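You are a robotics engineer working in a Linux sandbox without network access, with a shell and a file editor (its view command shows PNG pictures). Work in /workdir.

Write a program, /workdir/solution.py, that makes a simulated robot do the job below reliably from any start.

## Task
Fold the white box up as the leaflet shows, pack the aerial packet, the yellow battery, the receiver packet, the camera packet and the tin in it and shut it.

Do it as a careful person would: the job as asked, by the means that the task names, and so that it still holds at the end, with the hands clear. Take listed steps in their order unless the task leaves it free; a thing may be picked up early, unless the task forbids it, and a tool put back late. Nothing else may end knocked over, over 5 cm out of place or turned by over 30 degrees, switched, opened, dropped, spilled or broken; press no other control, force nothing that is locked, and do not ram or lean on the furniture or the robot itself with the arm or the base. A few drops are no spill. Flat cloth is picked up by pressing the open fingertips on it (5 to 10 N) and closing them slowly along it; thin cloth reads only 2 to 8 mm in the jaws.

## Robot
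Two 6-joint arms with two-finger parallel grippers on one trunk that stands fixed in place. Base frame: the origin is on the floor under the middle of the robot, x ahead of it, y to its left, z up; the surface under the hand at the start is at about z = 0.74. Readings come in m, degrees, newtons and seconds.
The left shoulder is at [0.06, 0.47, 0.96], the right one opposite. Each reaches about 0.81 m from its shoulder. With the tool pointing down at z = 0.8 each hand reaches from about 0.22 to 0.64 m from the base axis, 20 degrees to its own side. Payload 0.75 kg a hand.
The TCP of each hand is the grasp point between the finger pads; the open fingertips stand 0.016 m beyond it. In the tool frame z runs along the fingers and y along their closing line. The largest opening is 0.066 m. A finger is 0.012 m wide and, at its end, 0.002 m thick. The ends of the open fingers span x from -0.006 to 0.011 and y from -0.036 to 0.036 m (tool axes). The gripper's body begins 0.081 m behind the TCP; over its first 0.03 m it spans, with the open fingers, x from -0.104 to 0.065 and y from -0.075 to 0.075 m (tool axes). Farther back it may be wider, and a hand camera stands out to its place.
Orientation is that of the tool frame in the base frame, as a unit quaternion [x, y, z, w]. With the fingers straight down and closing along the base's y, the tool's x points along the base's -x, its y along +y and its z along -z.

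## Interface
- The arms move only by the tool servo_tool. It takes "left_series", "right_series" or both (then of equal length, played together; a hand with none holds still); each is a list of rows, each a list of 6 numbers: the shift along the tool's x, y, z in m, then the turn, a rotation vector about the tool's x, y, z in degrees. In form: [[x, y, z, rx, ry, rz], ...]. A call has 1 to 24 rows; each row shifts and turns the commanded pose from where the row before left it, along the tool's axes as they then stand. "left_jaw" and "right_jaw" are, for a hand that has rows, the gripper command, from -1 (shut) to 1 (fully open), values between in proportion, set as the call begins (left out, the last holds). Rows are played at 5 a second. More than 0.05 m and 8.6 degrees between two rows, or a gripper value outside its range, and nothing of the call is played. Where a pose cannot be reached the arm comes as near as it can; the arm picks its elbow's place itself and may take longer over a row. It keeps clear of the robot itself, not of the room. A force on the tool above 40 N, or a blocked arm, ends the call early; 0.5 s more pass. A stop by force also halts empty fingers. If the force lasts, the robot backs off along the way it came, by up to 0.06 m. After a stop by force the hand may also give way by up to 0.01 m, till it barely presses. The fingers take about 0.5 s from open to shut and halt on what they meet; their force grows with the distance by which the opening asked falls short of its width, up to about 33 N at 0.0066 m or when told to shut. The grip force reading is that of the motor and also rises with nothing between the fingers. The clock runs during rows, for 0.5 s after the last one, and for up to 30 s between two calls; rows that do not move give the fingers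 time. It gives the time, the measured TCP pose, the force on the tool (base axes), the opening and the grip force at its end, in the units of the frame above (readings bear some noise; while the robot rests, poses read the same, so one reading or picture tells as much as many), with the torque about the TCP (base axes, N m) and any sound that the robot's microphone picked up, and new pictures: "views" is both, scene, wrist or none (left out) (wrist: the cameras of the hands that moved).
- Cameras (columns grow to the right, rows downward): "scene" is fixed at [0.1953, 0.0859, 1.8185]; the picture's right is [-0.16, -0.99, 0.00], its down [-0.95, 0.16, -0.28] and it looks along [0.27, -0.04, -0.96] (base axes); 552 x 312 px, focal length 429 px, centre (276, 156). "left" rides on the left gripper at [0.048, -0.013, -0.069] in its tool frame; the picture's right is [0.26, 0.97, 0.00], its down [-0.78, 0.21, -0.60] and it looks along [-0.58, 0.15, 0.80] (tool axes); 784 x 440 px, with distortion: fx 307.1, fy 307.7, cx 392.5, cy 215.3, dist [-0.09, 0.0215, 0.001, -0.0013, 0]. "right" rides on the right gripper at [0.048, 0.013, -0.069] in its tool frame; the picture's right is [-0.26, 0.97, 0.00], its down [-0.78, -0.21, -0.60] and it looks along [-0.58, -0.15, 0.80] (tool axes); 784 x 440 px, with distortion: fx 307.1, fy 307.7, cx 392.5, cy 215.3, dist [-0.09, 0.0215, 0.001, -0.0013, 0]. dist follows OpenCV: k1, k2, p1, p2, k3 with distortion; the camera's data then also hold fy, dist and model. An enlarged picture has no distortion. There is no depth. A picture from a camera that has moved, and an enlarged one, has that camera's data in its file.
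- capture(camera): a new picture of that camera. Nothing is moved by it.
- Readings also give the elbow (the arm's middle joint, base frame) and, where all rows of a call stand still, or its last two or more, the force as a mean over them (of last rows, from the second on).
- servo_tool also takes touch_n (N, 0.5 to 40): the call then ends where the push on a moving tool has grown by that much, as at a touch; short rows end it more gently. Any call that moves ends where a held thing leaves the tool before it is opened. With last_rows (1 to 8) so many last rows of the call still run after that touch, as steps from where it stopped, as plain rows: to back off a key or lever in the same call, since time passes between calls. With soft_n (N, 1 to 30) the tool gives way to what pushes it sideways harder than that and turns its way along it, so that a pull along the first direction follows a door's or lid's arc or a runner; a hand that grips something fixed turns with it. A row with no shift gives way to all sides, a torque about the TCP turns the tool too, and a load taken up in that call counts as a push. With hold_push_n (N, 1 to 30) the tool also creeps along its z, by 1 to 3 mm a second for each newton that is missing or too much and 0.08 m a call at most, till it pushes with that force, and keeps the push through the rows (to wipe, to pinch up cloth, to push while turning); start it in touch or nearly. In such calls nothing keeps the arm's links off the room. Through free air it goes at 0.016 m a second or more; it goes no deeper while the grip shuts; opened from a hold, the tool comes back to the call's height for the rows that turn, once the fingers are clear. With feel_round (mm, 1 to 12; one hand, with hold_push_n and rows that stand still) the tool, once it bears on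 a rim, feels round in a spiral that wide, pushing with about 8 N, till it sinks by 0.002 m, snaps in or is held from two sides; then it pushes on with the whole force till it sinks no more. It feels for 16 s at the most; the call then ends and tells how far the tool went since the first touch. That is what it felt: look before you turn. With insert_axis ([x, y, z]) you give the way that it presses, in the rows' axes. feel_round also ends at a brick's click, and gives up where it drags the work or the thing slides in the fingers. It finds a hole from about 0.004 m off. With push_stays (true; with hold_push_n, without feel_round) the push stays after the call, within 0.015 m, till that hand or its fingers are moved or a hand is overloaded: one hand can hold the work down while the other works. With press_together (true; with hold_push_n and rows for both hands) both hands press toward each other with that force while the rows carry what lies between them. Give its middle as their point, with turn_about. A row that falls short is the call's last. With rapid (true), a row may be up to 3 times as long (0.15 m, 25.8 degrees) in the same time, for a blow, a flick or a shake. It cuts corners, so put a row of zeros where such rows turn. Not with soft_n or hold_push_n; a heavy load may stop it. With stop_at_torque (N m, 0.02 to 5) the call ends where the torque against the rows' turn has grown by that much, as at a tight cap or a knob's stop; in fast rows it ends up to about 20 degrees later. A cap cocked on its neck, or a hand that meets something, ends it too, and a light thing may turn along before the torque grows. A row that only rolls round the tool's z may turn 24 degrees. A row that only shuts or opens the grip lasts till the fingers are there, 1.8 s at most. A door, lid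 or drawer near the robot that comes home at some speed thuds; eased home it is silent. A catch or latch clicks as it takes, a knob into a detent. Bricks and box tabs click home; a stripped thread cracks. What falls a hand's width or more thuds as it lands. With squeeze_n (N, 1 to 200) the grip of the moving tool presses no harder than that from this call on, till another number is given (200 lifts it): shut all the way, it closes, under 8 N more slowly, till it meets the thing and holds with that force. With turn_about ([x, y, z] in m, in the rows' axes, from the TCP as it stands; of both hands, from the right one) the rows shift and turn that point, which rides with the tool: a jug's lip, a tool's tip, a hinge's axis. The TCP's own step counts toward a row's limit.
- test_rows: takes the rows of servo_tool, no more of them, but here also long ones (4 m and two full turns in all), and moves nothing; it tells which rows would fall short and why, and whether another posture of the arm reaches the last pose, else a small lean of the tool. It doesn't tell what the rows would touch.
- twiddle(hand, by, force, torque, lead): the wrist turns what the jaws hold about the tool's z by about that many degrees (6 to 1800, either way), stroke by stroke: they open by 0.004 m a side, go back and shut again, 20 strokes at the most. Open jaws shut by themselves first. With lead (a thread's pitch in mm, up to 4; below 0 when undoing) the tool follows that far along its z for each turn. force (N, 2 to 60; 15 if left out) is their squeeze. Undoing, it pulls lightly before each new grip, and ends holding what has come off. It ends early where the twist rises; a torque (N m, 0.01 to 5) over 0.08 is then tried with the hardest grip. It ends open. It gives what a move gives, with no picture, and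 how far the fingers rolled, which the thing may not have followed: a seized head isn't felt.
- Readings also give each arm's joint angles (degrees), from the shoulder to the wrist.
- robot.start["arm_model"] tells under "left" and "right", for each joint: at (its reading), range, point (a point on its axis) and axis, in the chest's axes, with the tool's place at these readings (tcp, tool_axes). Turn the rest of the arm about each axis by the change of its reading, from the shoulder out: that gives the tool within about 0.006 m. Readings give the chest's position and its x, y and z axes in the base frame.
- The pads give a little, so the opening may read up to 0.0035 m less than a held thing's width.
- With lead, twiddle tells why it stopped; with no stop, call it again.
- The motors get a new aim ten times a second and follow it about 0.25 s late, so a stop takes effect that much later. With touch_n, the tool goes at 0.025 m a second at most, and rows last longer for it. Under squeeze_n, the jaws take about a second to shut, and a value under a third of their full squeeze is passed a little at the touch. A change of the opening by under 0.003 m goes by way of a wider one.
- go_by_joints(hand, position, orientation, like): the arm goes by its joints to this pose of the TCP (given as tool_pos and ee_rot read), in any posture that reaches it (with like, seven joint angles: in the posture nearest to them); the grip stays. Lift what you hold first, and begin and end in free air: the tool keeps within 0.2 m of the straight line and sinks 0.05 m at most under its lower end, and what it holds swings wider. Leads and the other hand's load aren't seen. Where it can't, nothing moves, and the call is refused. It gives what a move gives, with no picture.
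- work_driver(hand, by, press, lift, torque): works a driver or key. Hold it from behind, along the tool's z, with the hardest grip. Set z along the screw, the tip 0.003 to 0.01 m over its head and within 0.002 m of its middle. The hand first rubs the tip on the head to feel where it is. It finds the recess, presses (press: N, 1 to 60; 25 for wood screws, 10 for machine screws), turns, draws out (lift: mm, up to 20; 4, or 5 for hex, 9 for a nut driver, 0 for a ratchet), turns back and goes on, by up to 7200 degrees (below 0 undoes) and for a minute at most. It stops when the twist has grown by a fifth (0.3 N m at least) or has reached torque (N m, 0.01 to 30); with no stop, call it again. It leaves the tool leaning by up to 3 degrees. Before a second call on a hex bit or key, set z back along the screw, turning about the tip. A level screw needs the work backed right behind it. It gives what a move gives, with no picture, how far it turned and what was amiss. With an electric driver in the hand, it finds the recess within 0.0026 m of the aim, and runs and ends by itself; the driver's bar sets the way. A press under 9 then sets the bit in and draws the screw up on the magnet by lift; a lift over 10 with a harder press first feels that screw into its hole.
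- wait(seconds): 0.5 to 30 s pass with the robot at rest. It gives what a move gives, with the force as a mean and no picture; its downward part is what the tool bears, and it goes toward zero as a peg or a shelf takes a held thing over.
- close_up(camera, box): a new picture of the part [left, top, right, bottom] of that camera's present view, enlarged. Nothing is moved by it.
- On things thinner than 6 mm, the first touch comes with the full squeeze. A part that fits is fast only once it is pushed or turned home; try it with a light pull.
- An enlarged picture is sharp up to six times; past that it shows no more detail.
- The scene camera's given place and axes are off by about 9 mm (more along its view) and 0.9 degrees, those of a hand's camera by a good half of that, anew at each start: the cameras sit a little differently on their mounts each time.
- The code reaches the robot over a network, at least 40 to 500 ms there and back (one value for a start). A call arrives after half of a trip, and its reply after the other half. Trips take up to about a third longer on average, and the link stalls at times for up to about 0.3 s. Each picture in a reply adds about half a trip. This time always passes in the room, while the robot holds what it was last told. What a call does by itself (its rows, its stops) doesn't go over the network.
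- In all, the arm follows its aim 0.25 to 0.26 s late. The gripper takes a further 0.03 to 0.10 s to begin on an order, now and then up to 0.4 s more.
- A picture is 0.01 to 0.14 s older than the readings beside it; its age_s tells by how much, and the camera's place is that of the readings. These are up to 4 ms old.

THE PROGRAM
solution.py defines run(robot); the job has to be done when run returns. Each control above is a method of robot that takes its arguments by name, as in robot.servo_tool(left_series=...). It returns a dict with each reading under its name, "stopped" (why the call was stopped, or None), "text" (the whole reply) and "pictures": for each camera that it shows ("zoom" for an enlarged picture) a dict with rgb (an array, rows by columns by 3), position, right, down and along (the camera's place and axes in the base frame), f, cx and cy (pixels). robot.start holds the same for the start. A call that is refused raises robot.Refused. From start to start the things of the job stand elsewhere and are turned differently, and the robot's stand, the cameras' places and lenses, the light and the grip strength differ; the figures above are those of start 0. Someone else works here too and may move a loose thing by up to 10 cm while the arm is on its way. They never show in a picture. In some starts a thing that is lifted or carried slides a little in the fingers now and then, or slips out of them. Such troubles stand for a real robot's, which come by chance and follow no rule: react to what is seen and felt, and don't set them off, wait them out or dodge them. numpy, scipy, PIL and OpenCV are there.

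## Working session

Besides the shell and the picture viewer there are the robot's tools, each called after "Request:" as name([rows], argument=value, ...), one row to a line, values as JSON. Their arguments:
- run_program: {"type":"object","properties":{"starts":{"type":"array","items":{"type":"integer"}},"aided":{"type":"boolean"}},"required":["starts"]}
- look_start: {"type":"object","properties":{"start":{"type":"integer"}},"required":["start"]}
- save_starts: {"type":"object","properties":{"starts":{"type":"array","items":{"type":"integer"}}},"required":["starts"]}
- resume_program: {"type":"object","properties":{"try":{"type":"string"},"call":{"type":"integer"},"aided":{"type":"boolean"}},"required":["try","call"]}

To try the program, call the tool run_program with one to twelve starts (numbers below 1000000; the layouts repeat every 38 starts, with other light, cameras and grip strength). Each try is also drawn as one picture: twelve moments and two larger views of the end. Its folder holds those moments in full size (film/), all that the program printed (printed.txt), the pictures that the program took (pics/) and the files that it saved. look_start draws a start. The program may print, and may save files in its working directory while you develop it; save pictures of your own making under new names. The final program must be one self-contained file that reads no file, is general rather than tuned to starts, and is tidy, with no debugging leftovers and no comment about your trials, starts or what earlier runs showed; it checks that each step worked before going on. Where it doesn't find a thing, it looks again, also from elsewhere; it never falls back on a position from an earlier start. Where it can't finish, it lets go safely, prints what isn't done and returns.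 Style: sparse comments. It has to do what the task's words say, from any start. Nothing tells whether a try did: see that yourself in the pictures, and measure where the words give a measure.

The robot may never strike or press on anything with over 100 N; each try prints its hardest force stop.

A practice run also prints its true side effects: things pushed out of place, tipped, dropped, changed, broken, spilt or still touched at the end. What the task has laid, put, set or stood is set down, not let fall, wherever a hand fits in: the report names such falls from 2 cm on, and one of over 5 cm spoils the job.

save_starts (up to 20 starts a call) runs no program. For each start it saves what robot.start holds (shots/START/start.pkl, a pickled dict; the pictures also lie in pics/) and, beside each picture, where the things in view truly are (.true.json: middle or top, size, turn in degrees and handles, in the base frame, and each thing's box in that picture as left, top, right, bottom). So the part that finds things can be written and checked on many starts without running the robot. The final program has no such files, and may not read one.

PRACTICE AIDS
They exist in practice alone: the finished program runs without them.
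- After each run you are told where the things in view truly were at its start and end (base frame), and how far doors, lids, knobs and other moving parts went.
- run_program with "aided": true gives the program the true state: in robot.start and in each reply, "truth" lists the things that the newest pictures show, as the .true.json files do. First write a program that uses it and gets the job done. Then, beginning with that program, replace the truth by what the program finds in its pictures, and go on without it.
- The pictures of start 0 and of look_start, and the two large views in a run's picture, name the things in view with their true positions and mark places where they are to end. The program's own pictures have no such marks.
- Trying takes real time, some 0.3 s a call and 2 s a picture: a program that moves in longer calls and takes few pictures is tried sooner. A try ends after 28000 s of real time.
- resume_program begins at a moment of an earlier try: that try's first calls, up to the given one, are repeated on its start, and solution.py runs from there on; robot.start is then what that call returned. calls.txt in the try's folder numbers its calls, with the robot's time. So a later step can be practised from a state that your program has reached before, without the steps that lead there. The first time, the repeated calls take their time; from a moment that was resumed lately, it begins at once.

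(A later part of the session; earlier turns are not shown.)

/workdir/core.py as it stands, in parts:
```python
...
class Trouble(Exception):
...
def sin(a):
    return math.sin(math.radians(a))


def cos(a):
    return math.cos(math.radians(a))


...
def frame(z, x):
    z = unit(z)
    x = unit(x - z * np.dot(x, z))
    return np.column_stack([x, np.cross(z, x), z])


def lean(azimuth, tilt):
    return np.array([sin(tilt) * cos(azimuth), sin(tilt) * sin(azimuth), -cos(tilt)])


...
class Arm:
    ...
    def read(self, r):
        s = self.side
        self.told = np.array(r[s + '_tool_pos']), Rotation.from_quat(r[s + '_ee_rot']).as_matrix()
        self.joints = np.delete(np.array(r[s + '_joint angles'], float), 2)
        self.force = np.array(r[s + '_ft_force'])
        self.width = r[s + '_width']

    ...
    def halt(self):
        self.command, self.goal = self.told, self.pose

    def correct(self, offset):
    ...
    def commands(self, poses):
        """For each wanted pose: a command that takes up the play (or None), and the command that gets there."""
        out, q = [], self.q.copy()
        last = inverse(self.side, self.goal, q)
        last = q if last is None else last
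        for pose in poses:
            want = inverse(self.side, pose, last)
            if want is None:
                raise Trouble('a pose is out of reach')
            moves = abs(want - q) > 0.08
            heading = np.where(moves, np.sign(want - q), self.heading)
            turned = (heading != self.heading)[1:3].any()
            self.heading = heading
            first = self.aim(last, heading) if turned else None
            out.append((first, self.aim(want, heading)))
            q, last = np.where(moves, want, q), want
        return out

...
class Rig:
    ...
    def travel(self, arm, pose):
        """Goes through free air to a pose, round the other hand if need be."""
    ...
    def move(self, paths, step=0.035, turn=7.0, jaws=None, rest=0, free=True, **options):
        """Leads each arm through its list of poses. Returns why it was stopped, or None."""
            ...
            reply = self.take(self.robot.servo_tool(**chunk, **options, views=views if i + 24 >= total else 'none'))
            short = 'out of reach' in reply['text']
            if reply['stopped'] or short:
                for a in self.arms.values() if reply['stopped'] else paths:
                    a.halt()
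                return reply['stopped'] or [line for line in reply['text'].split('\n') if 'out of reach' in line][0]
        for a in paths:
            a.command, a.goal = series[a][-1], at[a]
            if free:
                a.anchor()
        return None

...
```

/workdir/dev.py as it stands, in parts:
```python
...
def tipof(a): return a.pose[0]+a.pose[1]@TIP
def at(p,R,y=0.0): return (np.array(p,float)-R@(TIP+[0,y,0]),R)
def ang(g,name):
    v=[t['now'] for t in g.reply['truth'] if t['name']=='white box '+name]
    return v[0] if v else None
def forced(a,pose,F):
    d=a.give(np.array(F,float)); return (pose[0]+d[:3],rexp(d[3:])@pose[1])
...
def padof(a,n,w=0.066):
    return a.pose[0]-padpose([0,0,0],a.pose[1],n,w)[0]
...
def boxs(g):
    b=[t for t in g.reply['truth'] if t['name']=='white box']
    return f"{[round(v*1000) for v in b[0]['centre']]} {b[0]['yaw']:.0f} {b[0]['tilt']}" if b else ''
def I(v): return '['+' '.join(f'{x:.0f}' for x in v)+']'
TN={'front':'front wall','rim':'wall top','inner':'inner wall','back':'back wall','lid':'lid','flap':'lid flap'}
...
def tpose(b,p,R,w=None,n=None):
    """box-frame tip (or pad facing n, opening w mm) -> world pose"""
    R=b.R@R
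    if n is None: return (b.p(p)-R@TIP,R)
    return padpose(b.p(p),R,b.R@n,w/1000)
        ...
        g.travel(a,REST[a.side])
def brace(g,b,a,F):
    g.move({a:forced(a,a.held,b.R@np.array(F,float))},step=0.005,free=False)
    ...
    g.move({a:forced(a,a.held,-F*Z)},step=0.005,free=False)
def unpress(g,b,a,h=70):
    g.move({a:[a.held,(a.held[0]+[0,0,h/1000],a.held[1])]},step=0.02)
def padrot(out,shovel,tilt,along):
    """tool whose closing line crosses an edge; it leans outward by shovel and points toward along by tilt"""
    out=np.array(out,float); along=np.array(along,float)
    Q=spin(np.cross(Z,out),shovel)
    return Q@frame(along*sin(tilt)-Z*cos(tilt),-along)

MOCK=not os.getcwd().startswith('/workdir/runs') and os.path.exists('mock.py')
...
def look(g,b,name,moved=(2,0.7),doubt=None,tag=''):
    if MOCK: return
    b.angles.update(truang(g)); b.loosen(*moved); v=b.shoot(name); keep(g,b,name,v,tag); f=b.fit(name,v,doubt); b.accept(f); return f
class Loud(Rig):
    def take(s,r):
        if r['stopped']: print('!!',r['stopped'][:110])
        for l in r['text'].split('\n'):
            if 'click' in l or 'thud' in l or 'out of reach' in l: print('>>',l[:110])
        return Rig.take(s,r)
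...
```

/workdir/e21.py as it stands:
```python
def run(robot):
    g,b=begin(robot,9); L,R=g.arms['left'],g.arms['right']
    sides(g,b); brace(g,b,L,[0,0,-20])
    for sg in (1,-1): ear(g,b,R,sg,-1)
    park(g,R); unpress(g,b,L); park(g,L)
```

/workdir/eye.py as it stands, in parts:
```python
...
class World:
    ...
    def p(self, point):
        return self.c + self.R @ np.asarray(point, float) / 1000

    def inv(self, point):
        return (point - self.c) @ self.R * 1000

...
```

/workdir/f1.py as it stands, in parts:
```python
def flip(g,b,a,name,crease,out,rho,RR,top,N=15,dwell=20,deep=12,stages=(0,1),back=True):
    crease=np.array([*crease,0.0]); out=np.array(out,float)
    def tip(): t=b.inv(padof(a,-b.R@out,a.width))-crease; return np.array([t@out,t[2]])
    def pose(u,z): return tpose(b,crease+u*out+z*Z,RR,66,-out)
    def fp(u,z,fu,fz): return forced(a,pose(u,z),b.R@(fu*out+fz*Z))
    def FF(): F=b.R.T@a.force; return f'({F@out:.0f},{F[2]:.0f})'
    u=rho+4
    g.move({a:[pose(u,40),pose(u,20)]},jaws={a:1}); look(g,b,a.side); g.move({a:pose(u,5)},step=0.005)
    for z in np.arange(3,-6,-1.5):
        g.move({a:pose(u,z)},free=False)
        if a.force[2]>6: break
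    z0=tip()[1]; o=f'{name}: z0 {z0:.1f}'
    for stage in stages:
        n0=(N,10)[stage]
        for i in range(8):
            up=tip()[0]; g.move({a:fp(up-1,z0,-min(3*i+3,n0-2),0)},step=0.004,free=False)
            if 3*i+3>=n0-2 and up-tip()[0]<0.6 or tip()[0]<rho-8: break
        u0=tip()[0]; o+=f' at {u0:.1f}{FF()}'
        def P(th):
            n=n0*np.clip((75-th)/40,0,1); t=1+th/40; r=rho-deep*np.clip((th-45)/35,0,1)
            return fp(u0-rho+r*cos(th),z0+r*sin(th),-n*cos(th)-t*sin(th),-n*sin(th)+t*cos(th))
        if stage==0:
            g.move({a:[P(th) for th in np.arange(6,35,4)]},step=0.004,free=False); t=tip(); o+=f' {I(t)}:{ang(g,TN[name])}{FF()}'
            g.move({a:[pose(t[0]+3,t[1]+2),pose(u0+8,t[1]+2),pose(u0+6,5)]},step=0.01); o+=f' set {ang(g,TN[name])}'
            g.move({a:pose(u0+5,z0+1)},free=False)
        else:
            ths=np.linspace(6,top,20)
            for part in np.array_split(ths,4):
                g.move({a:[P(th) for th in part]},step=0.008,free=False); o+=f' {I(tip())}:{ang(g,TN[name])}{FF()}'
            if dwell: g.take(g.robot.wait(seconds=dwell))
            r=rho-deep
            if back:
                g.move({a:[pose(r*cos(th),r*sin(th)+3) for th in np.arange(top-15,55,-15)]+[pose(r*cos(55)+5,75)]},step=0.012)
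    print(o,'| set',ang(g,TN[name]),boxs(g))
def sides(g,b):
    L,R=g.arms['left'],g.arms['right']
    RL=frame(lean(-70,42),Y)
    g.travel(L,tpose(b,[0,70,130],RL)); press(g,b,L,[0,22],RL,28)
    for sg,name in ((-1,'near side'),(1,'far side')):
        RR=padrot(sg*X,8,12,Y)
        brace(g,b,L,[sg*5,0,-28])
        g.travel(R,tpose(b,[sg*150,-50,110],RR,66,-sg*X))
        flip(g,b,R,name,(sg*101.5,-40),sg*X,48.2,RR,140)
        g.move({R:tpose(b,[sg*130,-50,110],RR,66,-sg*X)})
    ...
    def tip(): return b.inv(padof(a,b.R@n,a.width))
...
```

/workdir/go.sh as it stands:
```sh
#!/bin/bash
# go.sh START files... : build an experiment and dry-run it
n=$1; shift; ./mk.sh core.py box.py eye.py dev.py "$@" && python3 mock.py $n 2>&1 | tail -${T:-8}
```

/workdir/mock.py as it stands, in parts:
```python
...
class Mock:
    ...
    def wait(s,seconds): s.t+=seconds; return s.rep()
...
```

Request:
run_program(starts=[9], aided=true)

```text
start 9: the program ran to its end; ended at 182 s after 84 calls; force stops 1, the hardest at 42 N; side effects: none; picture: runs/031_start9/film.png
truly, at the start (base frame, m): white box middle [0.406, -0.065, 0.741], turned -5.0 degrees; aerial packet middle [0.555, 0.364, 0.751], turned 133.0 degrees; white box inside top [0.407, -0.064, 0.743], turned -5.0 degrees; yellow battery middle [0.314, -0.41, 0.75], turned 108.0 degrees; receiver packet middle [0.301, 0.372, 0.75], turned -95.0 degrees; camera packet middle [0.367, 0.508, 0.751], turned -70.0 degrees; tin middle [0.48, -0.374, 0.751], turned -159.0 degrees; white box lid flap middle [0.432, 0.236, 0.741], turned to 0.0 degrees (shut 90.0, open 0.0); white box lid middle [0.424, 0.14, 0.741], turned to 0.0 degrees (shut 90.0, open 0.0); white box left lid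 wing middle [0.309, 0.153, 0.741], turned to 0.0 degrees (shut 90.0, open 0.0); white box right lid wing middle [0.539, 0.134, 0.741], turned to 0.0 degrees (shut 90.0, open 0.0); white box left front ear middle [0.272, -0.162, 0.741], turned to -0.0 degrees (shut 90.0, open 0.0); white box back wall middle [0.415, 0.04, 0.741], turned to -0.0 degrees (shut 90.0, open 0.0); white box front wall middle [0.397, -0.171, 0.741], turned to -0.0 degrees (shut 90.0, open 0.0); white box wall top middle [0.395, -0.198, 0.741], turned to -0.0 degrees (shut 90.0, open 0.0); white box left side middle [0.281, -0.055, 0.741], turned to 0.0 degrees (shut 90.0, open 0.0)
truly, at the end (base frame, m): white box middle [0.422, -0.063, 0.742], turned -2.0 degrees; aerial packet middle [0.555, 0.364, 0.751], turned 133.0 degrees; white box inside top [0.422, -0.062, 0.743], turned -2.0 degrees; yellow battery middle [0.314, -0.41, 0.75], turned 108.0 degrees; receiver packet middle [0.301, 0.372, 0.75], turned -95.0 degrees; camera packet middle [0.367, 0.508, 0.751], turned -70.0 degrees; tin middle [0.48, -0.374, 0.751], turned -159.0 degrees; white box inner wall middle [0.416, -0.223, 0.742], turned to -0.0 degrees (shut 90.0, open 0.0); white box left front ear middle [0.341, -0.132, 0.771], turned to 103.0 degrees (shut 90.0, open 0.0); white box lid flap middle [0.433, 0.239, 0.742], turned to 0.0 degrees (shut 90.0, open 0.0); white box wall top middle [0.417, -0.196, 0.742], turned to -0.0 degrees (shut 90.0, open 0.0); white box front wall middle [0.418, -0.169, 0.742], turned to 0.1 degrees (shut 90.0, open 0.0); white box left lid wing middle [0.314, 0.15, 0.742], turned to 0.0 degrees (shut 90.0, open 0.0); white box lid middle [0.429, 0.143, 0.742], turned to 0.0 degrees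 (shut 90.0, open 0.0); white box left side middle [0.316, -0.059, 0.766], turned to 77.8 degrees (shut 90.0, open 0.0); white box right front ear middle [0.544, -0.175, 0.742], turned to 0.2 degrees (shut 90.0, open 0.0)
truly, parts that move: white box lid flap turns from 90 (shut) to 0 (open) degrees: 0 at the start, 0 to 0 on the way, 0 at the end; white box lid turns from 90 (shut) to 0 (open) degrees: 0 at the start, -0.1 to 0 on the way, 0 at the end; white box left lid wing turns from 90 (shut) to 0 (open) degrees: 0 at the start, 0 to 0 on the way, 0 at the end; white box right lid wing turns from 90 (shut) to 0 (open) degrees: 0 at the start, 0 to 0 on the way, 0 at the end; white box left front ear turns from 90 (shut) to 0 (open) degrees: -0 at the start, -0 to 172 on the way, 103 at the end; white box back wall turns from 90 (shut) to 0 (open) degrees: -0 at the start, -0.1 to 0.3 on the way, -0.1 at the end; white box front wall turns from 90 (shut) to 0 (open) degrees: -0 at the start, -0 to 0.2 on the way, 0.1 at the end; white box wall top turns from 90 (shut) to 0 (open) degrees: -0 at the start, -0 to -0 on the way, -0 at the end
!! stopped in row 4 (left hand): the force on the tool passed its limit at 42 N (the readings are from after the 
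near side: z0 0.4 at 47.3(21,-0) [42 21]:25.4(18,-1) set 7.5 at 46.1(17,7) [38 24]:37.1(11,-2) [13 38]:74.3(7,3) [-8 37]:102.8(12,6) [-17 30]:119.1(19,21) | set 105.9 [418, -61, 741] -2 0
far side: z0 1.6 at 35.2(9,-2) [-7 9]:0.1(8,-2) set 0.1 at 33.0(8,-1) [0 15]:0.1(6,-2) [-9 36]:0.1(7,-2) [-34 32]:0.1(5,-2) [-52 18]:0.1(5,-2) | set 0.1 [431, -58, 741] 0 0
far front ear [59 -49 19]F[-5 -4 1]w66:0.2/0.1 [93 -49 19]F[-6 -4 1]w14:0.2/0.1 set 0.2 0.1 [427, -57, 741] 0 0
near front ear [-59 -51 18]F[-2 -4 1]w66:144.9/80.5 [-87 -51 20]F[6 3 -2]w15:172.0/78.4 set 103.7 77.9 [418, -61, 741] -2 0
```

View /workdir/runs/031_start9/film.png

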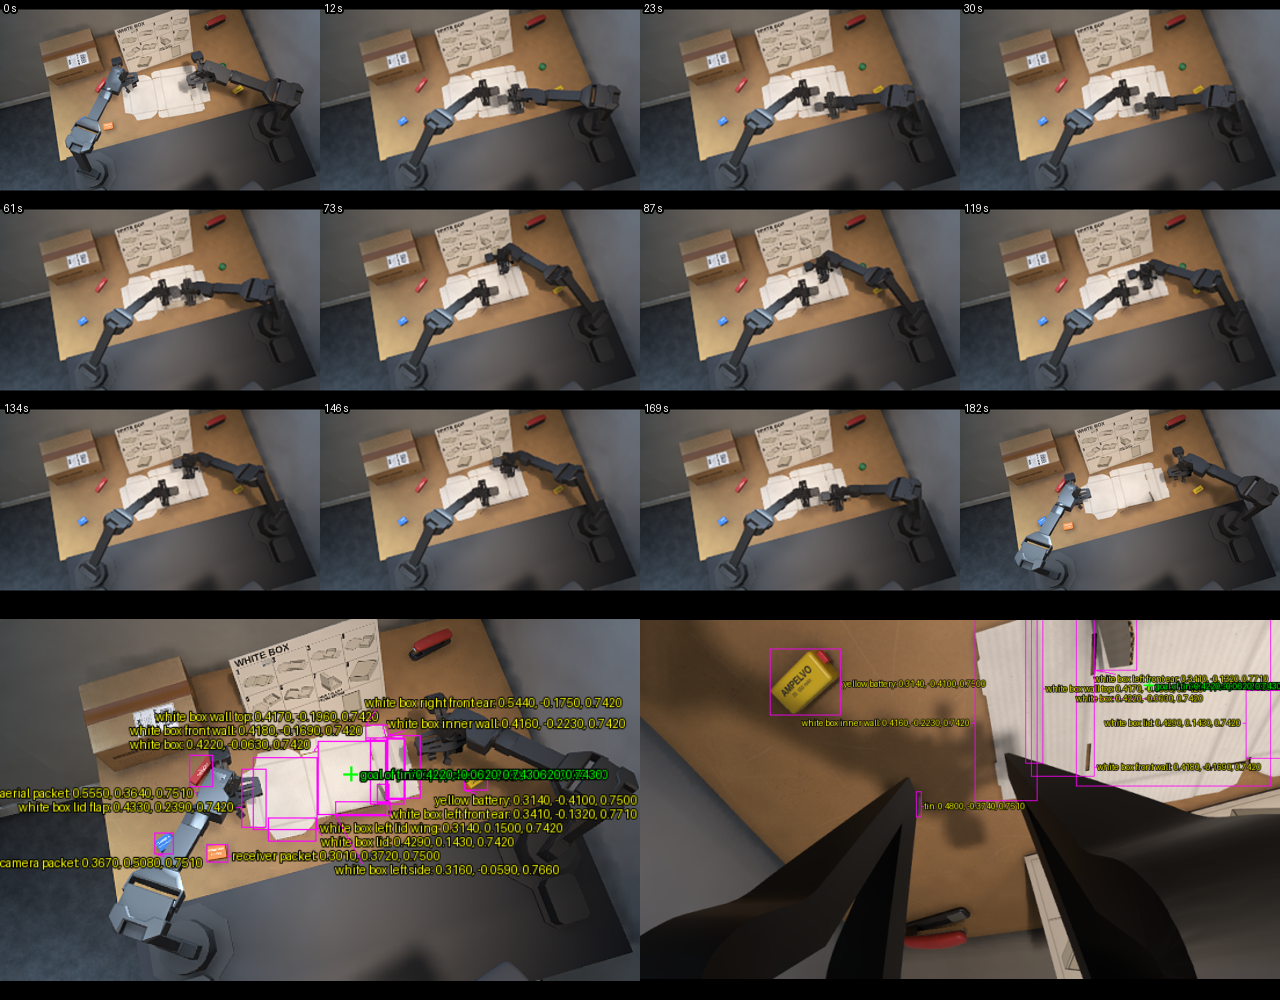

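```bash
cd /workdir && head -40 runs/031_start9/calls.txt | cut -c1-150; ls runs/031_start9 runs/031_start9/film
```

```text
1 2.4 s go_by_joints
2 4.2 s servo_tool
3 5.8 s servo_tool
4 8.8 s servo_tool
5 10.2 s servo_tool
6 11.9 s go_by_joints
7 13.5 s servo_tool
8 14.7 s wait
9 14.8 s capture
10 16.0 s servo_tool
11 17.0 s servo_tool
12 17.8 s servo_tool
13 18.8 s servo_tool
14 19.6 s servo_tool
15 20.8 s servo_tool
16 21.9 s servo_tool
17 22.9 s servo_tool
18 23.9 s servo_tool
19 24.9 s servo_tool
20 27.3 s servo_tool
21 29.7 s servo_tool
22 30.6 s servo_tool
23 32.0 s servo_tool
24 33.2 s servo_tool
25 34.0 s servo_tool
26 35.8 s servo_tool
27 37.6 s servo_tool
28 39.2 s servo_tool
29 40.8 s servo_tool
30 61.3 s wait
31 62.5 s servo_tool
32 63.9 s servo_tool
33 66.9 s servo_tool
34 68.1 s go_by_joints
35 70.0 s go_by_joints
36 71.2 s go_by_joints
37 73.0 s servo_tool
38 74.2 s wait
39 74.2 s capture
40 75.8 s servo_tool
runs/031_start9:
calls.txt
film
film.png
pics
printed.txt
shots.pkl
solution.py

runs/031_start9/film:
00_0s.png
01_12s.png
02_23s.png
03_30s.png
04_61s.png
05_73s.png
06_87s.png
07_119s.png
08_134s.png
09_146s.png
10_169s.png
11_182s.png
```

```bash
cd /workdir && python3 - <<'E'
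s=open('dev.py').read()
i=s.index('def brace'); j=s.index('def unpress')
s=s[:i]+'''def held(b,a,side=(0,0,0)): return forced(a,a.held,-a.down*Z+b.R@np.array(side,float))
def brace(g,b,a,side):
    g.move({a:held(b,a,side)},step=0.005,free=False)
def press(g,b,a,p,R,F=25,z=3):
    R=b.R@R
    g.move({a:[at(b.p([p[0],p[1],70]),R),at(b.p([p[0],p[1],z+7]),R)]},jaws={a:-1})
    for h in np.arange(z+3,z-8,-1.5):
        g.move({a:at(b.p([p[0],p[1],h]),R)},free=False)
        if a.force[2]>6: break
    a.held=a.pose; a.down=12; o=f'press z={b.inv(tipof(a))[2]:.1f}'
    for i in range(5):
        brace(g,b,a,(0,0,0)); o+=f' {a.down:.0f}:{I(b.R.T@a.force)}'
        if a.force[2]>F-2 or MOCK: break
        a.down+=0.7*(F-a.force[2])
    print(o)
'''+s[j:]
open('dev.py','w').write(s)
s=open('f1.py').read()
s=s.replace("def flip(g,b,a,name,crease,out,rho,RR,top,N=15,","def flip(g,b,a,h,name,crease,out,rho,RR,top,N=17,")
s=s.replace("""        n0=(N,10)[stage]
        for i in range(8):
            up=tip()[0]; g.move({a:fp(up-1,z0,-min(3*i+3,n0-2),0)},step=0.004,free=False)
            if 3*i+3>=n0-2 and up-tip()[0]<0.6 or tip()[0]<rho-8: break
""","""        want=(N,11)[stage]; n0=4
        for i in range(10):
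            up=tip()[0]; g.move({a:fp(up,z0,-n0,0),h:held(b,h,out*n0*0.5)},step=0.004,free=False); F=(b.R.T@a.force)@out
            if F>want-2 or tip()[0]<rho-8 or MOCK: break
            n0+=min(3,0.6*(want-F))
""")
s=s.replace("o+=f' at {u0:.1f}{FF()}'","o+=f' at {u0:.1f}{FF()} n0={n0:.0f} L{I(b.R.T@h.force)}'")
s=s.replace("pose(u0+6,5)]},step=0.01)","pose(u0+6,5)],h:held(b,h)},step=0.01)")
s=s.replace("for th in part]},step","for th in part],h:held(b,h,out*4)},step")
s=s.replace("[pose(r*cos(55)+5,75)]},step","[pose(r*cos(55)+5,75)],h:held(b,h)},step")
s=s.replace("        brace(g,b,L,[sg*5,0,-28])\n","").replace("flip(g,b,R,name","flip(g,b,R,L,name").replace("RL,28)","RL,25)")
open('f1.py','w').write(s)
E
sed -i 's/; brace(g,b,L,\[0,0,-20\])//' e21.py; ./go.sh 9 f1.py e21.py
```

```text
  call 22 right ['hands -3']
  call 22 left ['hands -20']
  call 32 left ['table']
  call 34 left ['table']
  call 37 left ['table']
  call 39 left ['table']
  call 42 left ['table']
mock ok: calls 69 time 181 pictures 0
```

Request:
run_program(starts=[9], aided=true)

```text
start 9: the program ran to its end; ended at 187 s after 84 calls; force stops 3, the hardest at 46 N; side effects: none; picture: runs/032_start9/film.png
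truly, at the start (base frame, m): white box middle [0.406, -0.065, 0.741], turned -5.0 degrees; aerial packet middle [0.555, 0.364, 0.751], turned 133.0 degrees; white box inside top [0.407, -0.064, 0.743], turned -5.0 degrees; yellow battery middle [0.314, -0.41, 0.75], turned 108.0 degrees; receiver packet middle [0.301, 0.372, 0.75], turned -95.0 degrees; camera packet middle [0.367, 0.508, 0.751], turned -70.0 degrees; tin middle [0.48, -0.374, 0.751], turned -159.0 degrees; white box lid flap middle [0.432, 0.236, 0.741], turned to 0.0 degrees (shut 90.0, open 0.0); white box lid middle [0.424, 0.14, 0.741], turned to 0.0 degrees (shut 90.0, open 0.0); white box left lid wing middle [0.309, 0.153, 0.741], turned to 0.0 degrees (shut 90.0, open 0.0); white box right lid wing middle [0.539, 0.134, 0.741], turned to 0.0 degrees (shut 90.0, open 0.0); white box left front ear middle [0.272, -0.162, 0.741], turned to -0.0 degrees (shut 90.0, open 0.0); white box back wall middle [0.415, 0.04, 0.741], turned to -0.0 degrees (shut 90.0, open 0.0); white box front wall middle [0.397, -0.171, 0.741], turned to -0.0 degrees (shut 90.0, open 0.0); white box wall top middle [0.395, -0.198, 0.741], turned to -0.0 degrees (shut 90.0, open 0.0); white box left side middle [0.281, -0.055, 0.741], turned to 0.0 degrees (shut 90.0, open 0.0)
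truly, at the end (base frame, m): white box middle [0.399, -0.058, 0.741], turned -5.0 degrees; aerial packet middle [0.555, 0.364, 0.751], turned 133.0 degrees; white box inside top [0.399, -0.056, 0.743], turned -5.0 degrees; yellow battery middle [0.314, -0.41, 0.75], turned 108.0 degrees; receiver packet middle [0.301, 0.372, 0.75], turned -95.0 degrees; camera packet middle [0.367, 0.508, 0.751], turned -70.0 degrees; tin middle [0.48, -0.374, 0.751], turned -159.0 degrees; white box inner wall middle [0.385, -0.217, 0.742], turned to -0.0 degrees (shut 90.0, open 0.0); white box lid flap middle [0.426, 0.243, 0.741], turned to 0.0 degrees (shut 90.0, open 0.0); white box wall top middle [0.387, -0.191, 0.742], turned to -0.1 degrees (shut 90.0, open 0.0); white box front wall middle [0.39, -0.163, 0.742], turned to 0.1 degrees (shut 90.0, open 0.0); white box left lid wing middle [0.303, 0.161, 0.742], turned to 0.0 degrees (shut 90.0, open 0.0); white box lid middle [0.417, 0.147, 0.742], turned to -0.0 degrees (shut 90.0, open 0.0); white box left front ear middle [0.264, -0.154, 0.742], turned to 0.2 degrees (shut 90.0, open 0.0); white box right front ear middle [0.515, -0.176, 0.742], turned to 0.2 degrees (shut 90.0, open 0.0); white box right lid wing middle [0.533, 0.14, 0.742], turned to 0.0 degrees (shut 90.0, open 0.0)
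truly, parts that move: white box lid flap turns from 90 (shut) to 0 (open) degrees: 0 at the start, 0 to 0 on the way, 0 at the end; white box lid turns from 90 (shut) to 0 (open) degrees: 0 at the start, -0.1 to 0 on the way, -0 at the end; white box left lid wing turns from 90 (shut) to 0 (open) degrees: 0 at the start, 0 to 0 on the way, 0 at the end; white box right lid wing turns from 90 (shut) to 0 (open) degrees: 0 at the start, 0 to 0 on the way, 0 at the end; white box left front ear turns from 90 (shut) to 0 (open) degrees: -0 at the start, -0 to 0.2 on the way, 0.2 at the end; white box back wall turns from 90 (shut) to 0 (open) degrees: -0 at the start, -0 to 0.2 on the way, 0 at the end; white box front wall turns from 90 (shut) to 0 (open) degrees: -0 at the start, -0 to 0.2 on the way, 0.1 at the end; white box wall top turns from 90 (shut) to 0 (open) degrees: -0 at the start, -0.1 to -0 on the way, -0.1 at the end
press z=6.9 12:[5 -6 13] 20:[6 -3 18] 25:[6 -5 27]
!! stopped in row 4 (left hand): the force on the tool passed its limit at 46 N (the readings are from after the 
near side: z0 0.2 at 47.2(19,8) n0=9 L[14 -4 25] [26 24]:0.1(-0,-3) set 0.1 at 39.4(-0,-3) n0=7 L[5 0 21] [20 31]:0.3(1,-3) [0 45]:0.3(1,3) [-24 42]:0.3(3,1) [-41 35]:0.3(6,7) | set 0.3 [404, -62, 741] -5 0
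!! stopped in row 4 (left hand): the force on the tool passed its limit at 40 N (the readings are from after the 
!! stopped in row 4 (left hand): the force on the tool passed its limit at 42 N (the readings are from after the 
far side: z0 -0.5 at 48.0(16,3) n0=7 L[-9 4 26] [27 29]:0.0(8,-3) set 0.0 at 38.4(-0,-2) n0=7 L[-9 2 26] [18 31]:0.5(7,-2) [2 48]:0.5(6,-1) [-22 42]:0.5(5,-2) [-41 28]:0.5(5,-1) | set 0.5 [406, -62, 741] -5 0
far front ear [59 -49 19]F[-5 -3 1]w66:0.3/0.5 [93 -50 18]F[-5 -3 2]w14:0.3/0.5 set 0.3 0.5 [406, -62, 741] -5 0
near front ear [-60 -52 18]F[-3 -4 1]w66:0.1/0.3 [-91 -52 17]F[3 4 -3]w14:0.1/0.3 set 0.1 0.3 [406, -62, 741] -5 0
```

```bash
cd /workdir
python3 - <<'E'
s=open('dev.py').read()
s=s.replace("print('!!',r['stopped'][:110])","print('!!',r['t'],r['stopped'][:90])")
open('dev.py','w').write(s)
s=open('f1.py').read()
i=s.index('def flip'); j=s.index('def ear')
s='''def flip(g,b,a,h,name,crease,out,rho,along,top,N=15,dwell=20,deep=12,stages=(0,1),back=True,tilt=12,lay=25):
    crease=np.array([*crease,0.0]); out=np.array(out,float)
    def tip(): t=b.inv(padof(a,-b.R@out,a.width))-crease; return np.array([t@out,t[2]])
    def pose(u,z,sh=8): return tpose(b,crease+u*out+z*Z,padrot(out,sh,tilt,along),66,-out)
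    def fp(u,z,fu,fz,sh=8): return forced(a,pose(u,z,sh),b.R@(fu*out+fz*Z))
    def FF(): F=b.R.T@a.force; return f'({F@out:.0f},{F[2]:.0f})'
    u=rho+5
    g.travel(a,pose(u,110))
    g.move({a:[pose(u,40),pose(u,20)]},jaws={a:1}); look(g,b,a.side); g.move({a:pose(u,5)},step=0.005)
    for z in np.arange(3,-6,-1.5):
        g.move({a:pose(u,z)},free=False)
        if a.force[2]>6: break
    z0=tip()[1]; o=f'{name}: z0 {z0:.1f}'
    for stage in stages:
        n0=(N,10)[stage]
        for i in range(8):
            up=tip()[0]; n=min(3*i+3,n0-2); g.move({a:fp(up-1,z0,-n,0),h:held(b,h,out*n*0.5)},step=0.004,free=False)
            if n==n0-2 and up-tip()[0]<0.6 or tip()[0]<rho-8: break
        u0=tip()[0]; o+=f' at {u0:.1f}{FF()} L{I(b.R.T@h.force)}'
        if u0<rho-8 and not MOCK: raise Trouble(o+' no edge')
        def sh(th): return np.interp(th,[60,top],[8,lay])
        def P(th):
            n=n0*np.clip((75-th)/40,0,1); t=1+th/40; r=rho-deep*np.clip((th-45)/35,0,1)
            return fp(u0-rho+r*cos(th),z0+r*sin(th),-n*cos(th)-t*sin(th),-n*sin(th)+t*cos(th),sh(th))
        if stage==0:
            g.move({a:[P(th) for th in np.arange(6,35,4)]},step=0.004,free=False); t=tip(); o+=f' {I(t)}:{ang(g,TN[name])}{FF()}'
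            g.move({a:[pose(t[0]+3,t[1]+2),pose(u0+8,t[1]+2),pose(u0+6,5)],h:held(b,h)},step=0.01); o+=f' set {ang(g,TN[name])}'
            g.move({a:pose(u0+5,z0+1)},free=False)
        else:
            ths=np.linspace(6,top,20)
            for part in np.array_split(ths,4):
                g.move({a:[P(th) for th in part],h:held(b,h,out*4)},step=0.008,free=False); o+=f' {I(tip())}:{ang(g,TN[name])}{FF()}'
            if dwell: g.take(g.robot.wait(seconds=dwell))
            r=rho-deep
            if back:
                g.move({a:[pose(r*cos(th),r*sin(th)+3,sh(th)) for th in np.arange(top-15,55,-15)]+[pose(r*cos(55)+5,75),pose(30,110)],h:held(b,h)},step=0.012)
    print(o,'| set',ang(g,TN[name]),boxs(g))
def sides(g,b):
    L,R=g.arms['left'],g.arms['right']
    RL=frame(lean(-80,42),Y)
    g.travel(L,tpose(b,[0,70,130],RL)); press(g,b,L,[0,22],RL,25)
    for sg,name in ((-1,'near side'),(1,'far side')):
        flip(g,b,R,L,name,(sg*101.5,-30),sg*X,48.2,Y,140)
'''+s[j:]
open('f1.py','w').write(s)
E
./go.sh 9 f1.py e21.py
```

```text
  call 30 left ['table']
  call 31 left ['table']
  call 33 left ['table']
  call 35 left ['table']
  call 36 left ['table']
  call 38 left ['table']
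  call 41 left ['table']
mock ok: calls 67 time 185 pictures 0
```

Request:
run_program(starts=[9], aided=true)

```text
start 9: the program crashed; ended at 91 s after 51 calls; force stops 2, the hardest at 47 N; side effects: spares box is still touched; picture: runs/033_start9/film.png
truly, at the start (base frame, m): white box middle [0.406, -0.065, 0.741], turned -5.0 degrees; aerial packet middle [0.555, 0.364, 0.751], turned 133.0 degrees; white box inside top [0.407, -0.064, 0.743], turned -5.0 degrees; yellow battery middle [0.314, -0.41, 0.75], turned 108.0 degrees; receiver packet middle [0.301, 0.372, 0.75], turned -95.0 degrees; camera packet middle [0.367, 0.508, 0.751], turned -70.0 degrees; tin middle [0.48, -0.374, 0.751], turned -159.0 degrees; white box lid flap middle [0.432, 0.236, 0.741], turned to 0.0 degrees (shut 90.0, open 0.0); white box lid middle [0.424, 0.14, 0.741], turned to 0.0 degrees (shut 90.0, open 0.0); white box left lid wing middle [0.309, 0.153, 0.741], turned to 0.0 degrees (shut 90.0, open 0.0); white box right lid wing middle [0.539, 0.134, 0.741], turned to 0.0 degrees (shut 90.0, open 0.0); white box left front ear middle [0.272, -0.162, 0.741], turned to -0.0 degrees (shut 90.0, open 0.0); white box back wall middle [0.415, 0.04, 0.741], turned to -0.0 degrees (shut 90.0, open 0.0); white box front wall middle [0.397, -0.171, 0.741], turned to -0.0 degrees (shut 90.0, open 0.0); white box wall top middle [0.395, -0.198, 0.741], turned to -0.0 degrees (shut 90.0, open 0.0); white box left side middle [0.281, -0.055, 0.741], turned to 0.0 degrees (shut 90.0, open 0.0)
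truly, at the end (base frame, m): white box middle [0.407, -0.064, 0.741], turned -4.0 degrees; aerial packet middle [0.555, 0.364, 0.751], turned 133.0 degrees; white box inside top [0.407, -0.062, 0.743], turned -4.0 degrees; yellow battery middle [0.314, -0.41, 0.75], turned 108.0 degrees; receiver packet middle [0.301, 0.372, 0.75], turned -95.0 degrees; camera packet middle [0.367, 0.508, 0.751], turned -70.0 degrees; tin middle [0.48, -0.374, 0.751], turned -159.0 degrees; white box right side middle [0.532, -0.072, 0.741], turned to 0.0 degrees (shut 90.0, open 0.0); white box back wall middle [0.414, 0.042, 0.741], turned to 0.1 degrees (shut 90.0, open 0.0); white box right front ear middle [0.525, -0.179, 0.742], turned to 0.2 degrees (shut 90.0, open 0.0); white box left side middle [0.302, -0.057, 0.765], turned to 81.9 degrees (shut 90.0, open 0.0); white box right back ear middle [0.539, 0.033, 0.742], turned to 0.1 degrees (shut 90.0, open 0.0); white box left back ear middle [0.309, 0.048, 0.765], turned to -1.1 degrees (shut 90.0, open 0.0); white box front wall middle [0.4, -0.169, 0.742], turned to 0.0 degrees (shut 90.0, open 0.0); white box wall top middle [0.398, -0.196, 0.742], turned to -0.0 degrees (shut 90.0, open 0.0); white box left front ear middle [0.295, -0.164, 0.765], turned to -1.1 degrees (shut 90.0, open 0.0)
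truly, parts that move: white box lid flap turns from 90 (shut) to 0 (open) degrees: 0 at the start, 0 to 0 on the way, 0 at the end; white box lid turns from 90 (shut) to 0 (open) degrees: 0 at the start, -0.1 to 0 on the way, -0 at the end; white box left lid wing turns from 90 (shut) to 0 (open) degrees: 0 at the start, 0 to 0 on the way, 0 at the end; white box right lid wing turns from 90 (shut) to 0 (open) degrees: 0 at the start, 0 to 0 on the way, 0 at the end; white box left front ear turns from 90 (shut) to 0 (open) degrees: -0 at the start, -6.7 to -0 on the way, -1.1 at the end; white box back wall turns from 90 (shut) to 0 (open) degrees: -0 at the start, -0 to 0.1 on the way, 0.1 at the end; white box front wall turns from 90 (shut) to 0 (open) degrees: -0 at the start, -0 to -0 on the way, 0 at the end; white box wall top turns from 90 (shut) to 0 (open) degrees: -0 at the start, -0 to -0 on the way, -0 at the end
press z=6.7 12:[5 -4 15] 19:[6 -6 22] 21:[4 -4 22] 23:[4 -6 25]
!! 33.5 stopped in row 4 (left hand): the force on the tool passed its limit at 47 N (the readings
near side: z0 0.9 at 46.6(21,-1) L[13 -2 25] [41 22]:26.0(18,-0) set 7.3 at 45.1(15,2) L[10 -3 19] [34 31]:43.4(9,-2) [14 41]:72.0(5,1) [-13 40]:107.4(3,2) [-32 32]:135.9(1,7) | set 82.0 [407, -64, 741] -4 0
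!! 86.3 stopped in row 5 (left hand): the force on the tool passed its limit at 43 N (the readings
Traceback (most recent call last):
  File "solution.py", line 794, in run
    sides(g,b)
    ~~~~~^^^^^
  File "solution.py", line 777, in sides
    flip(g,b,R,L,name,(sg*101.5,-30),sg*X,48.2,Y,140)
    ~~~~^^^^^^^^^^^^^^^^^^^^^^^^^^^^^^^^^^^^^^^^^^^^^
  File "solution.py", line 754, in flip
    if u0<rho-8 and not MOCK: raise Trouble(o+' no edge')
                              ^^^^^^^^^^^^^^^^^^^^^^^^^^^
<run_path>.Trouble: far side: z0 -0.2 at 25.6(8,-2) L[-11 5 23] no edge
```

```bash
cd /workdir && sed -n 18,27p runs/033_start9/calls.txt; python3 - <<'E'
s=open('core.py').read()
s=s.replace("        self.command, self.goal = self.told, self.pose\n","        self.command, self.goal, self.planted = self.told, self.pose, False\n")
s=s.replace("moves = abs(want - q) > 0.08\n","moves = (abs(want - q) > 0.08) & (not self.planted)\n")
open('core.py','w').write(s)
s=open('dev.py').read()
s=s.replace("brace(g,b,a,(0,0,0)); o+=","brace(g,b,a,(0,0,0)); a.planted=True; o+=")
s=s.replace("def unpress(g,b,a,h=70):\n","def unpress(g,b,a,h=70):\n    a.planted=False\n")
open('dev.py','w').write(s)
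E
T=2 ./go.sh 9 f1.py e21.py
```

```text
18 21.0 s servo_tool
19 22.2 s servo_tool
20 23.3 s servo_tool
21 24.3 s servo_tool
22 25.5 s servo_tool
23 26.3 s servo_tool
24 28.7 s servo_tool
25 31.5 s servo_tool
26 32.3 s servo_tool
27 33.5 s servo_tool
  call 41 left ['table']
mock ok: calls 67 time 183 pictures 0
```

Request:
run_program(starts=[9], aided=true)

```text
start 9: the program crashed; ended at 91 s after 51 calls; force stops 2, the hardest at 51 N; side effects: spares box is still touched; picture: runs/034_start9/film.png
truly, at the start (base frame, m): white box middle [0.406, -0.065, 0.741], turned -5.0 degrees; aerial packet middle [0.555, 0.364, 0.751], turned 133.0 degrees; white box inside top [0.407, -0.064, 0.743], turned -5.0 degrees; yellow battery middle [0.314, -0.41, 0.75], turned 108.0 degrees; receiver packet middle [0.301, 0.372, 0.75], turned -95.0 degrees; camera packet middle [0.367, 0.508, 0.751], turned -70.0 degrees; tin middle [0.48, -0.374, 0.751], turned -159.0 degrees; white box lid flap middle [0.432, 0.236, 0.741], turned to 0.0 degrees (shut 90.0, open 0.0); white box lid middle [0.424, 0.14, 0.741], turned to 0.0 degrees (shut 90.0, open 0.0); white box left lid wing middle [0.309, 0.153, 0.741], turned to 0.0 degrees (shut 90.0, open 0.0); white box right lid wing middle [0.539, 0.134, 0.741], turned to 0.0 degrees (shut 90.0, open 0.0); white box left front ear middle [0.272, -0.162, 0.741], turned to -0.0 degrees (shut 90.0, open 0.0); white box back wall middle [0.415, 0.04, 0.741], turned to -0.0 degrees (shut 90.0, open 0.0); white box front wall middle [0.397, -0.171, 0.741], turned to -0.0 degrees (shut 90.0, open 0.0); white box wall top middle [0.395, -0.198, 0.741], turned to -0.0 degrees (shut 90.0, open 0.0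); white box left side middle [0.281, -0.055, 0.741], turned to 0.0 degrees (shut 90.0, open 0.0)
truly, at the end (base frame, m): white box middle [0.407, -0.063, 0.741], turned -4.0 degrees; aerial packet middle [0.555, 0.364, 0.751], turned 133.0 degrees; white box inside top [0.407, -0.062, 0.743], turned -4.0 degrees; yellow battery middle [0.314, -0.41, 0.75], turned 108.0 degrees; receiver packet middle [0.301, 0.372, 0.75], turned -95.0 degrees; camera packet middle [0.367, 0.508, 0.751], turned -70.0 degrees; tin middle [0.48, -0.374, 0.751], turned -159.0 degrees; white box right side middle [0.532, -0.071, 0.742], turned to 0.1 degrees (shut 90.0, open 0.0); white box back wall middle [0.414, 0.042, 0.742], turned to 0.1 degrees (shut 90.0, open 0.0); white box right front ear middle [0.525, -0.179, 0.742], turned to 0.2 degrees (shut 90.0, open 0.0); white box left side middle [0.303, -0.056, 0.765], turned to 83.0 degrees (shut 90.0, open 0.0); white box right back ear middle [0.539, 0.034, 0.742], turned to 0.2 degrees (shut 90.0, open 0.0); white box left back ear middle [0.309, 0.049, 0.765], turned to -0.9 degrees (shut 90.0, open 0.0); white box front wall middle [0.4, -0.169, 0.742], turned to 0.1 degrees (shut 90.0, open 0.0); white box wall top middle [0.398, -0.196, 0.742], turned to -0.0 degrees (shut 90.0, open 0.0); white box left front ear middle [0.295, -0.164, 0.765], turned to -0.9 degrees (shut 90.0, open 0.0)
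truly, parts that move: white box lid flap turns from 90 (shut) to 0 (open) degrees: 0 at the start, 0 to 0 on the way, 0 at the end; white box lid turns from 90 (shut) to 0 (open) degrees: 0 at the start, -0.2 to 0 on the way, -0.1 at the end; white box left lid wing turns from 90 (shut) to 0 (open) degrees: 0 at the start, 0 to 0 on the way, 0 at the end; white box right lid wing turns from 90 (shut) to 0 (open) degrees: 0 at the start, 0 to 0 on the way, 0 at the end; white box left front ear turns from 90 (shut) to 0 (open) degrees: -0 at the start, -10.2 to -0 on the way, -0.9 at the end; white box back wall turns from 90 (shut) to 0 (open) degrees: -0 at the start, -0 to 0.2 on the way, 0.1 at the end; white box front wall turns from 90 (shut) to 0 (open) degrees: -0 at the start, -0 to 0.1 on the way, 0.1 at the end; white box wall top turns from 90 (shut) to 0 (open) degrees: -0 at the start, -0 to -0 on the way, -0 at the end
press z=6.8 12:[6 -6 13] 20:[6 -7 22] 22:[5 -7 25]
!! 34.9 stopped in row 4 (left hand): the force on the tool passed its limit at 51 N (the readings
near side: z0 0.6 at 45.7(20,-2) L[11 -1 25] [40 22]:26.3(17,-0) set 7.5 at 46.2(14,1) L[10 -1 21] [33 29]:46.8(7,-3) [15 40]:72.4(6,1) [-11 39]:109.0(3,2) [-31 31]:137.5(3,7) | set 83.0 [406, -63, 741] -4 0
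!! 85.9 stopped in row 4 (left hand): the force on the tool passed its limit at 40 N (the readings
Traceback (most recent call last):
  File "solution.py", line 795, in run
    sides(g,b)
    ~~~~~^^^^^
  File "solution.py", line 778, in sides
    flip(g,b,R,L,name,(sg*101.5,-30),sg*X,48.2,Y,140)
    ~~~~^^^^^^^^^^^^^^^^^^^^^^^^^^^^^^^^^^^^^^^^^^^^^
  File "solution.py", line 755, in flip
    if u0<rho-8 and not MOCK: raise Trouble(o+' no edge')
                              ^^^^^^^^^^^^^^^^^^^^^^^^^^^
<run_path>.Trouble: far side: z0 -0.2 at 24.6(9,-2) L[-6 -0 20] no edge
```

```bash
cd /workdir && python3 - <<'E'
s=open('core.py').read()
s=s.replace("            if free:\n","            if free and not a.planted:\n")
open('core.py','w').write(s)
s=open('f1.py').read()
s=s.replace("fp(up-1,z0,-n,0)","fp(up-1,z0,-n,-2)")
open('f1.py','w').write(s)
E
T=1 ./go.sh 9 f1.py e21.py
```

```text
mock ok: calls 67 time 182 pictures 0
```

Request:
run_program(starts=[9], aided=true)

```text
start 9: the program ran to its end; ended at 192 s after 91 calls; force stops 1, the hardest at 40 N; side effects: none; picture: runs/035_start9/film.png
truly, at the start (base frame, m): white box middle [0.406, -0.065, 0.741], turned -5.0 degrees; aerial packet middle [0.555, 0.364, 0.751], turned 133.0 degrees; white box inside top [0.407, -0.064, 0.743], turned -5.0 degrees; yellow battery middle [0.314, -0.41, 0.75], turned 108.0 degrees; receiver packet middle [0.301, 0.372, 0.75], turned -95.0 degrees; camera packet middle [0.367, 0.508, 0.751], turned -70.0 degrees; tin middle [0.48, -0.374, 0.751], turned -159.0 degrees; white box lid flap middle [0.432, 0.236, 0.741], turned to 0.0 degrees (shut 90.0, open 0.0); white box lid middle [0.424, 0.14, 0.741], turned to 0.0 degrees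 (shut 90.0, open 0.0); white box left lid wing middle [0.309, 0.153, 0.741], turned to 0.0 degrees (shut 90.0, open 0.0); white box right lid wing middle [0.539, 0.134, 0.741], turned to 0.0 degrees (shut 90.0, open 0.0); white box left front ear middle [0.272, -0.162, 0.741], turned to -0.0 degrees (shut 90.0, open 0.0); white box back wall middle [0.415, 0.04, 0.741], turned to -0.0 degrees (shut 90.0, open 0.0); white box front wall middle [0.397, -0.171, 0.741], turned to -0.0 degrees (shut 90.0, open 0.0); white box wall top middle [0.395, -0.198, 0.741], turned to -0.0 degrees (shut 90.0, open 0.0); white box left side middle [0.281, -0.055, 0.741], turned to 0.0 degrees (shut 90.0, open 0.0)
truly, at the end (base frame, m): white box middle [0.449, -0.042, 0.742], turned 2.0 degrees; aerial packet middle [0.555, 0.364, 0.751], turned 133.0 degrees; white box inside top [0.449, -0.04, 0.743], turned 2.0 degrees; yellow battery middle [0.314, -0.41, 0.75], turned 108.0 degrees; receiver packet middle [0.301, 0.372, 0.75], turned -95.0 degrees; camera packet middle [0.367, 0.508, 0.751], turned -70.0 degrees; tin middle [0.48, -0.374, 0.751], turned -159.0 degrees; white box left front ear middle [0.349, -0.152, 0.765], turned to 1.4 degrees (shut 90.0, open 0.0); white box lid flap middle [0.441, 0.26, 0.742], turned to 0.0 degrees (shut 90.0, open 0.0); white box inner wall middle [0.454, -0.202, 0.743], turned to 1.3 degrees (shut 90.0, open 0.0); white box left lid wing middle [0.328, 0.164, 0.742], turned to 0.0 degrees (shut 90.0, open 0.0); white box wall top middle [0.453, -0.175, 0.742], turned to 1.3 degrees (shut 90.0, open 0.0); white box lid middle [0.444, 0.164, 0.742], turned to -0.0 degrees (shut 90.0, open 0.0); white box front wall middle [0.452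, -0.148, 0.742], turned to 0.1 degrees (shut 90.0, open 0.0); white box left back ear middle [0.342, 0.06, 0.765], turned to -0.9 degrees (shut 90.0, open 0.0); white box left side middle [0.345, -0.045, 0.765], turned to 83.1 degrees (shut 90.0, open 0.0)
truly, parts that move: white box lid flap turns from 90 (shut) to 0 (open) degrees: 0 at the start, 0 to 0 on the way, 0 at the end; white box lid turns from 90 (shut) to 0 (open) degrees: 0 at the start, -0.1 to 0 on the way, -0 at the end; white box left lid wing turns from 90 (shut) to 0 (open) degrees: 0 at the start, 0 to 0 on the way, 0 at the end; white box right lid wing turns from 90 (shut) to 0 (open) degrees: 0 at the start, 0 to 0 on the way, 0 at the end; white box left front ear turns from 90 (shut) to 0 (open) degrees: -0 at the start, -10.2 to 13.1 on the way, 1.4 at the end; white box back wall turns from 90 (shut) to 0 (open) degrees: -0 at the start, -0 to 1.2 on the way, -0 at the end; white box front wall turns from 90 (shut) to 0 (open) degrees: -0 at the start, -4.3 to 0.3 on the way, 0.1 at the end; white box wall top turns from 90 (shut) to 0 (open) degrees: -0 at the start, -0 to 1.3 on the way, 1.3 at the end
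press z=6.9 12:[7 -6 14] 20:[6 -7 24]
near side: z0 0.9 at 46.6(22,8) L[15 -4 22] [20 22]:1.3(0,-3) set 1.3 at 45.6(13,2) L[9 -4 22] [40 23]:29.1(11,-4) [16 36]:68.3(7,2) [-12 38]:107.6(2,4) [-29 28]:137.2(3,9) | set 83.0 [407, -66, 741] -4 0
far side: z0 -0.4 at 40.5(27,8) L[-11 3 28] [-5 7]:0.1(8,-1) set 0.1 at 41.5(21,-0) L[-7 2 30] [35 17]:18.6(23,-0) [7 37]:18.1(4,-1) [-25 23]:18.1(-4,2) [-41 8]:18.1(-7,1) | set 18.1 [400, -70, 741] -7 0
far front ear [60 -49 19]F[-5 -4 0]w66:-0.0/18.1 [93 -51 18]F[2 2 -3]w14:-0.0/18.1 set -0.0 18.1 [401, -70, 741] -7 0
!! 166.4 stopped in row 12 (right hand): the force on the tool passed its limit at 40 N (the readin
near front ear [-74 -74 6]F[1 5 1]w66:3.2/108.0 [-89 -48 27]F[1 0 0]w14:1.4/83.1 set 1.4 83.1 [449, -42, 742] 2 0
```

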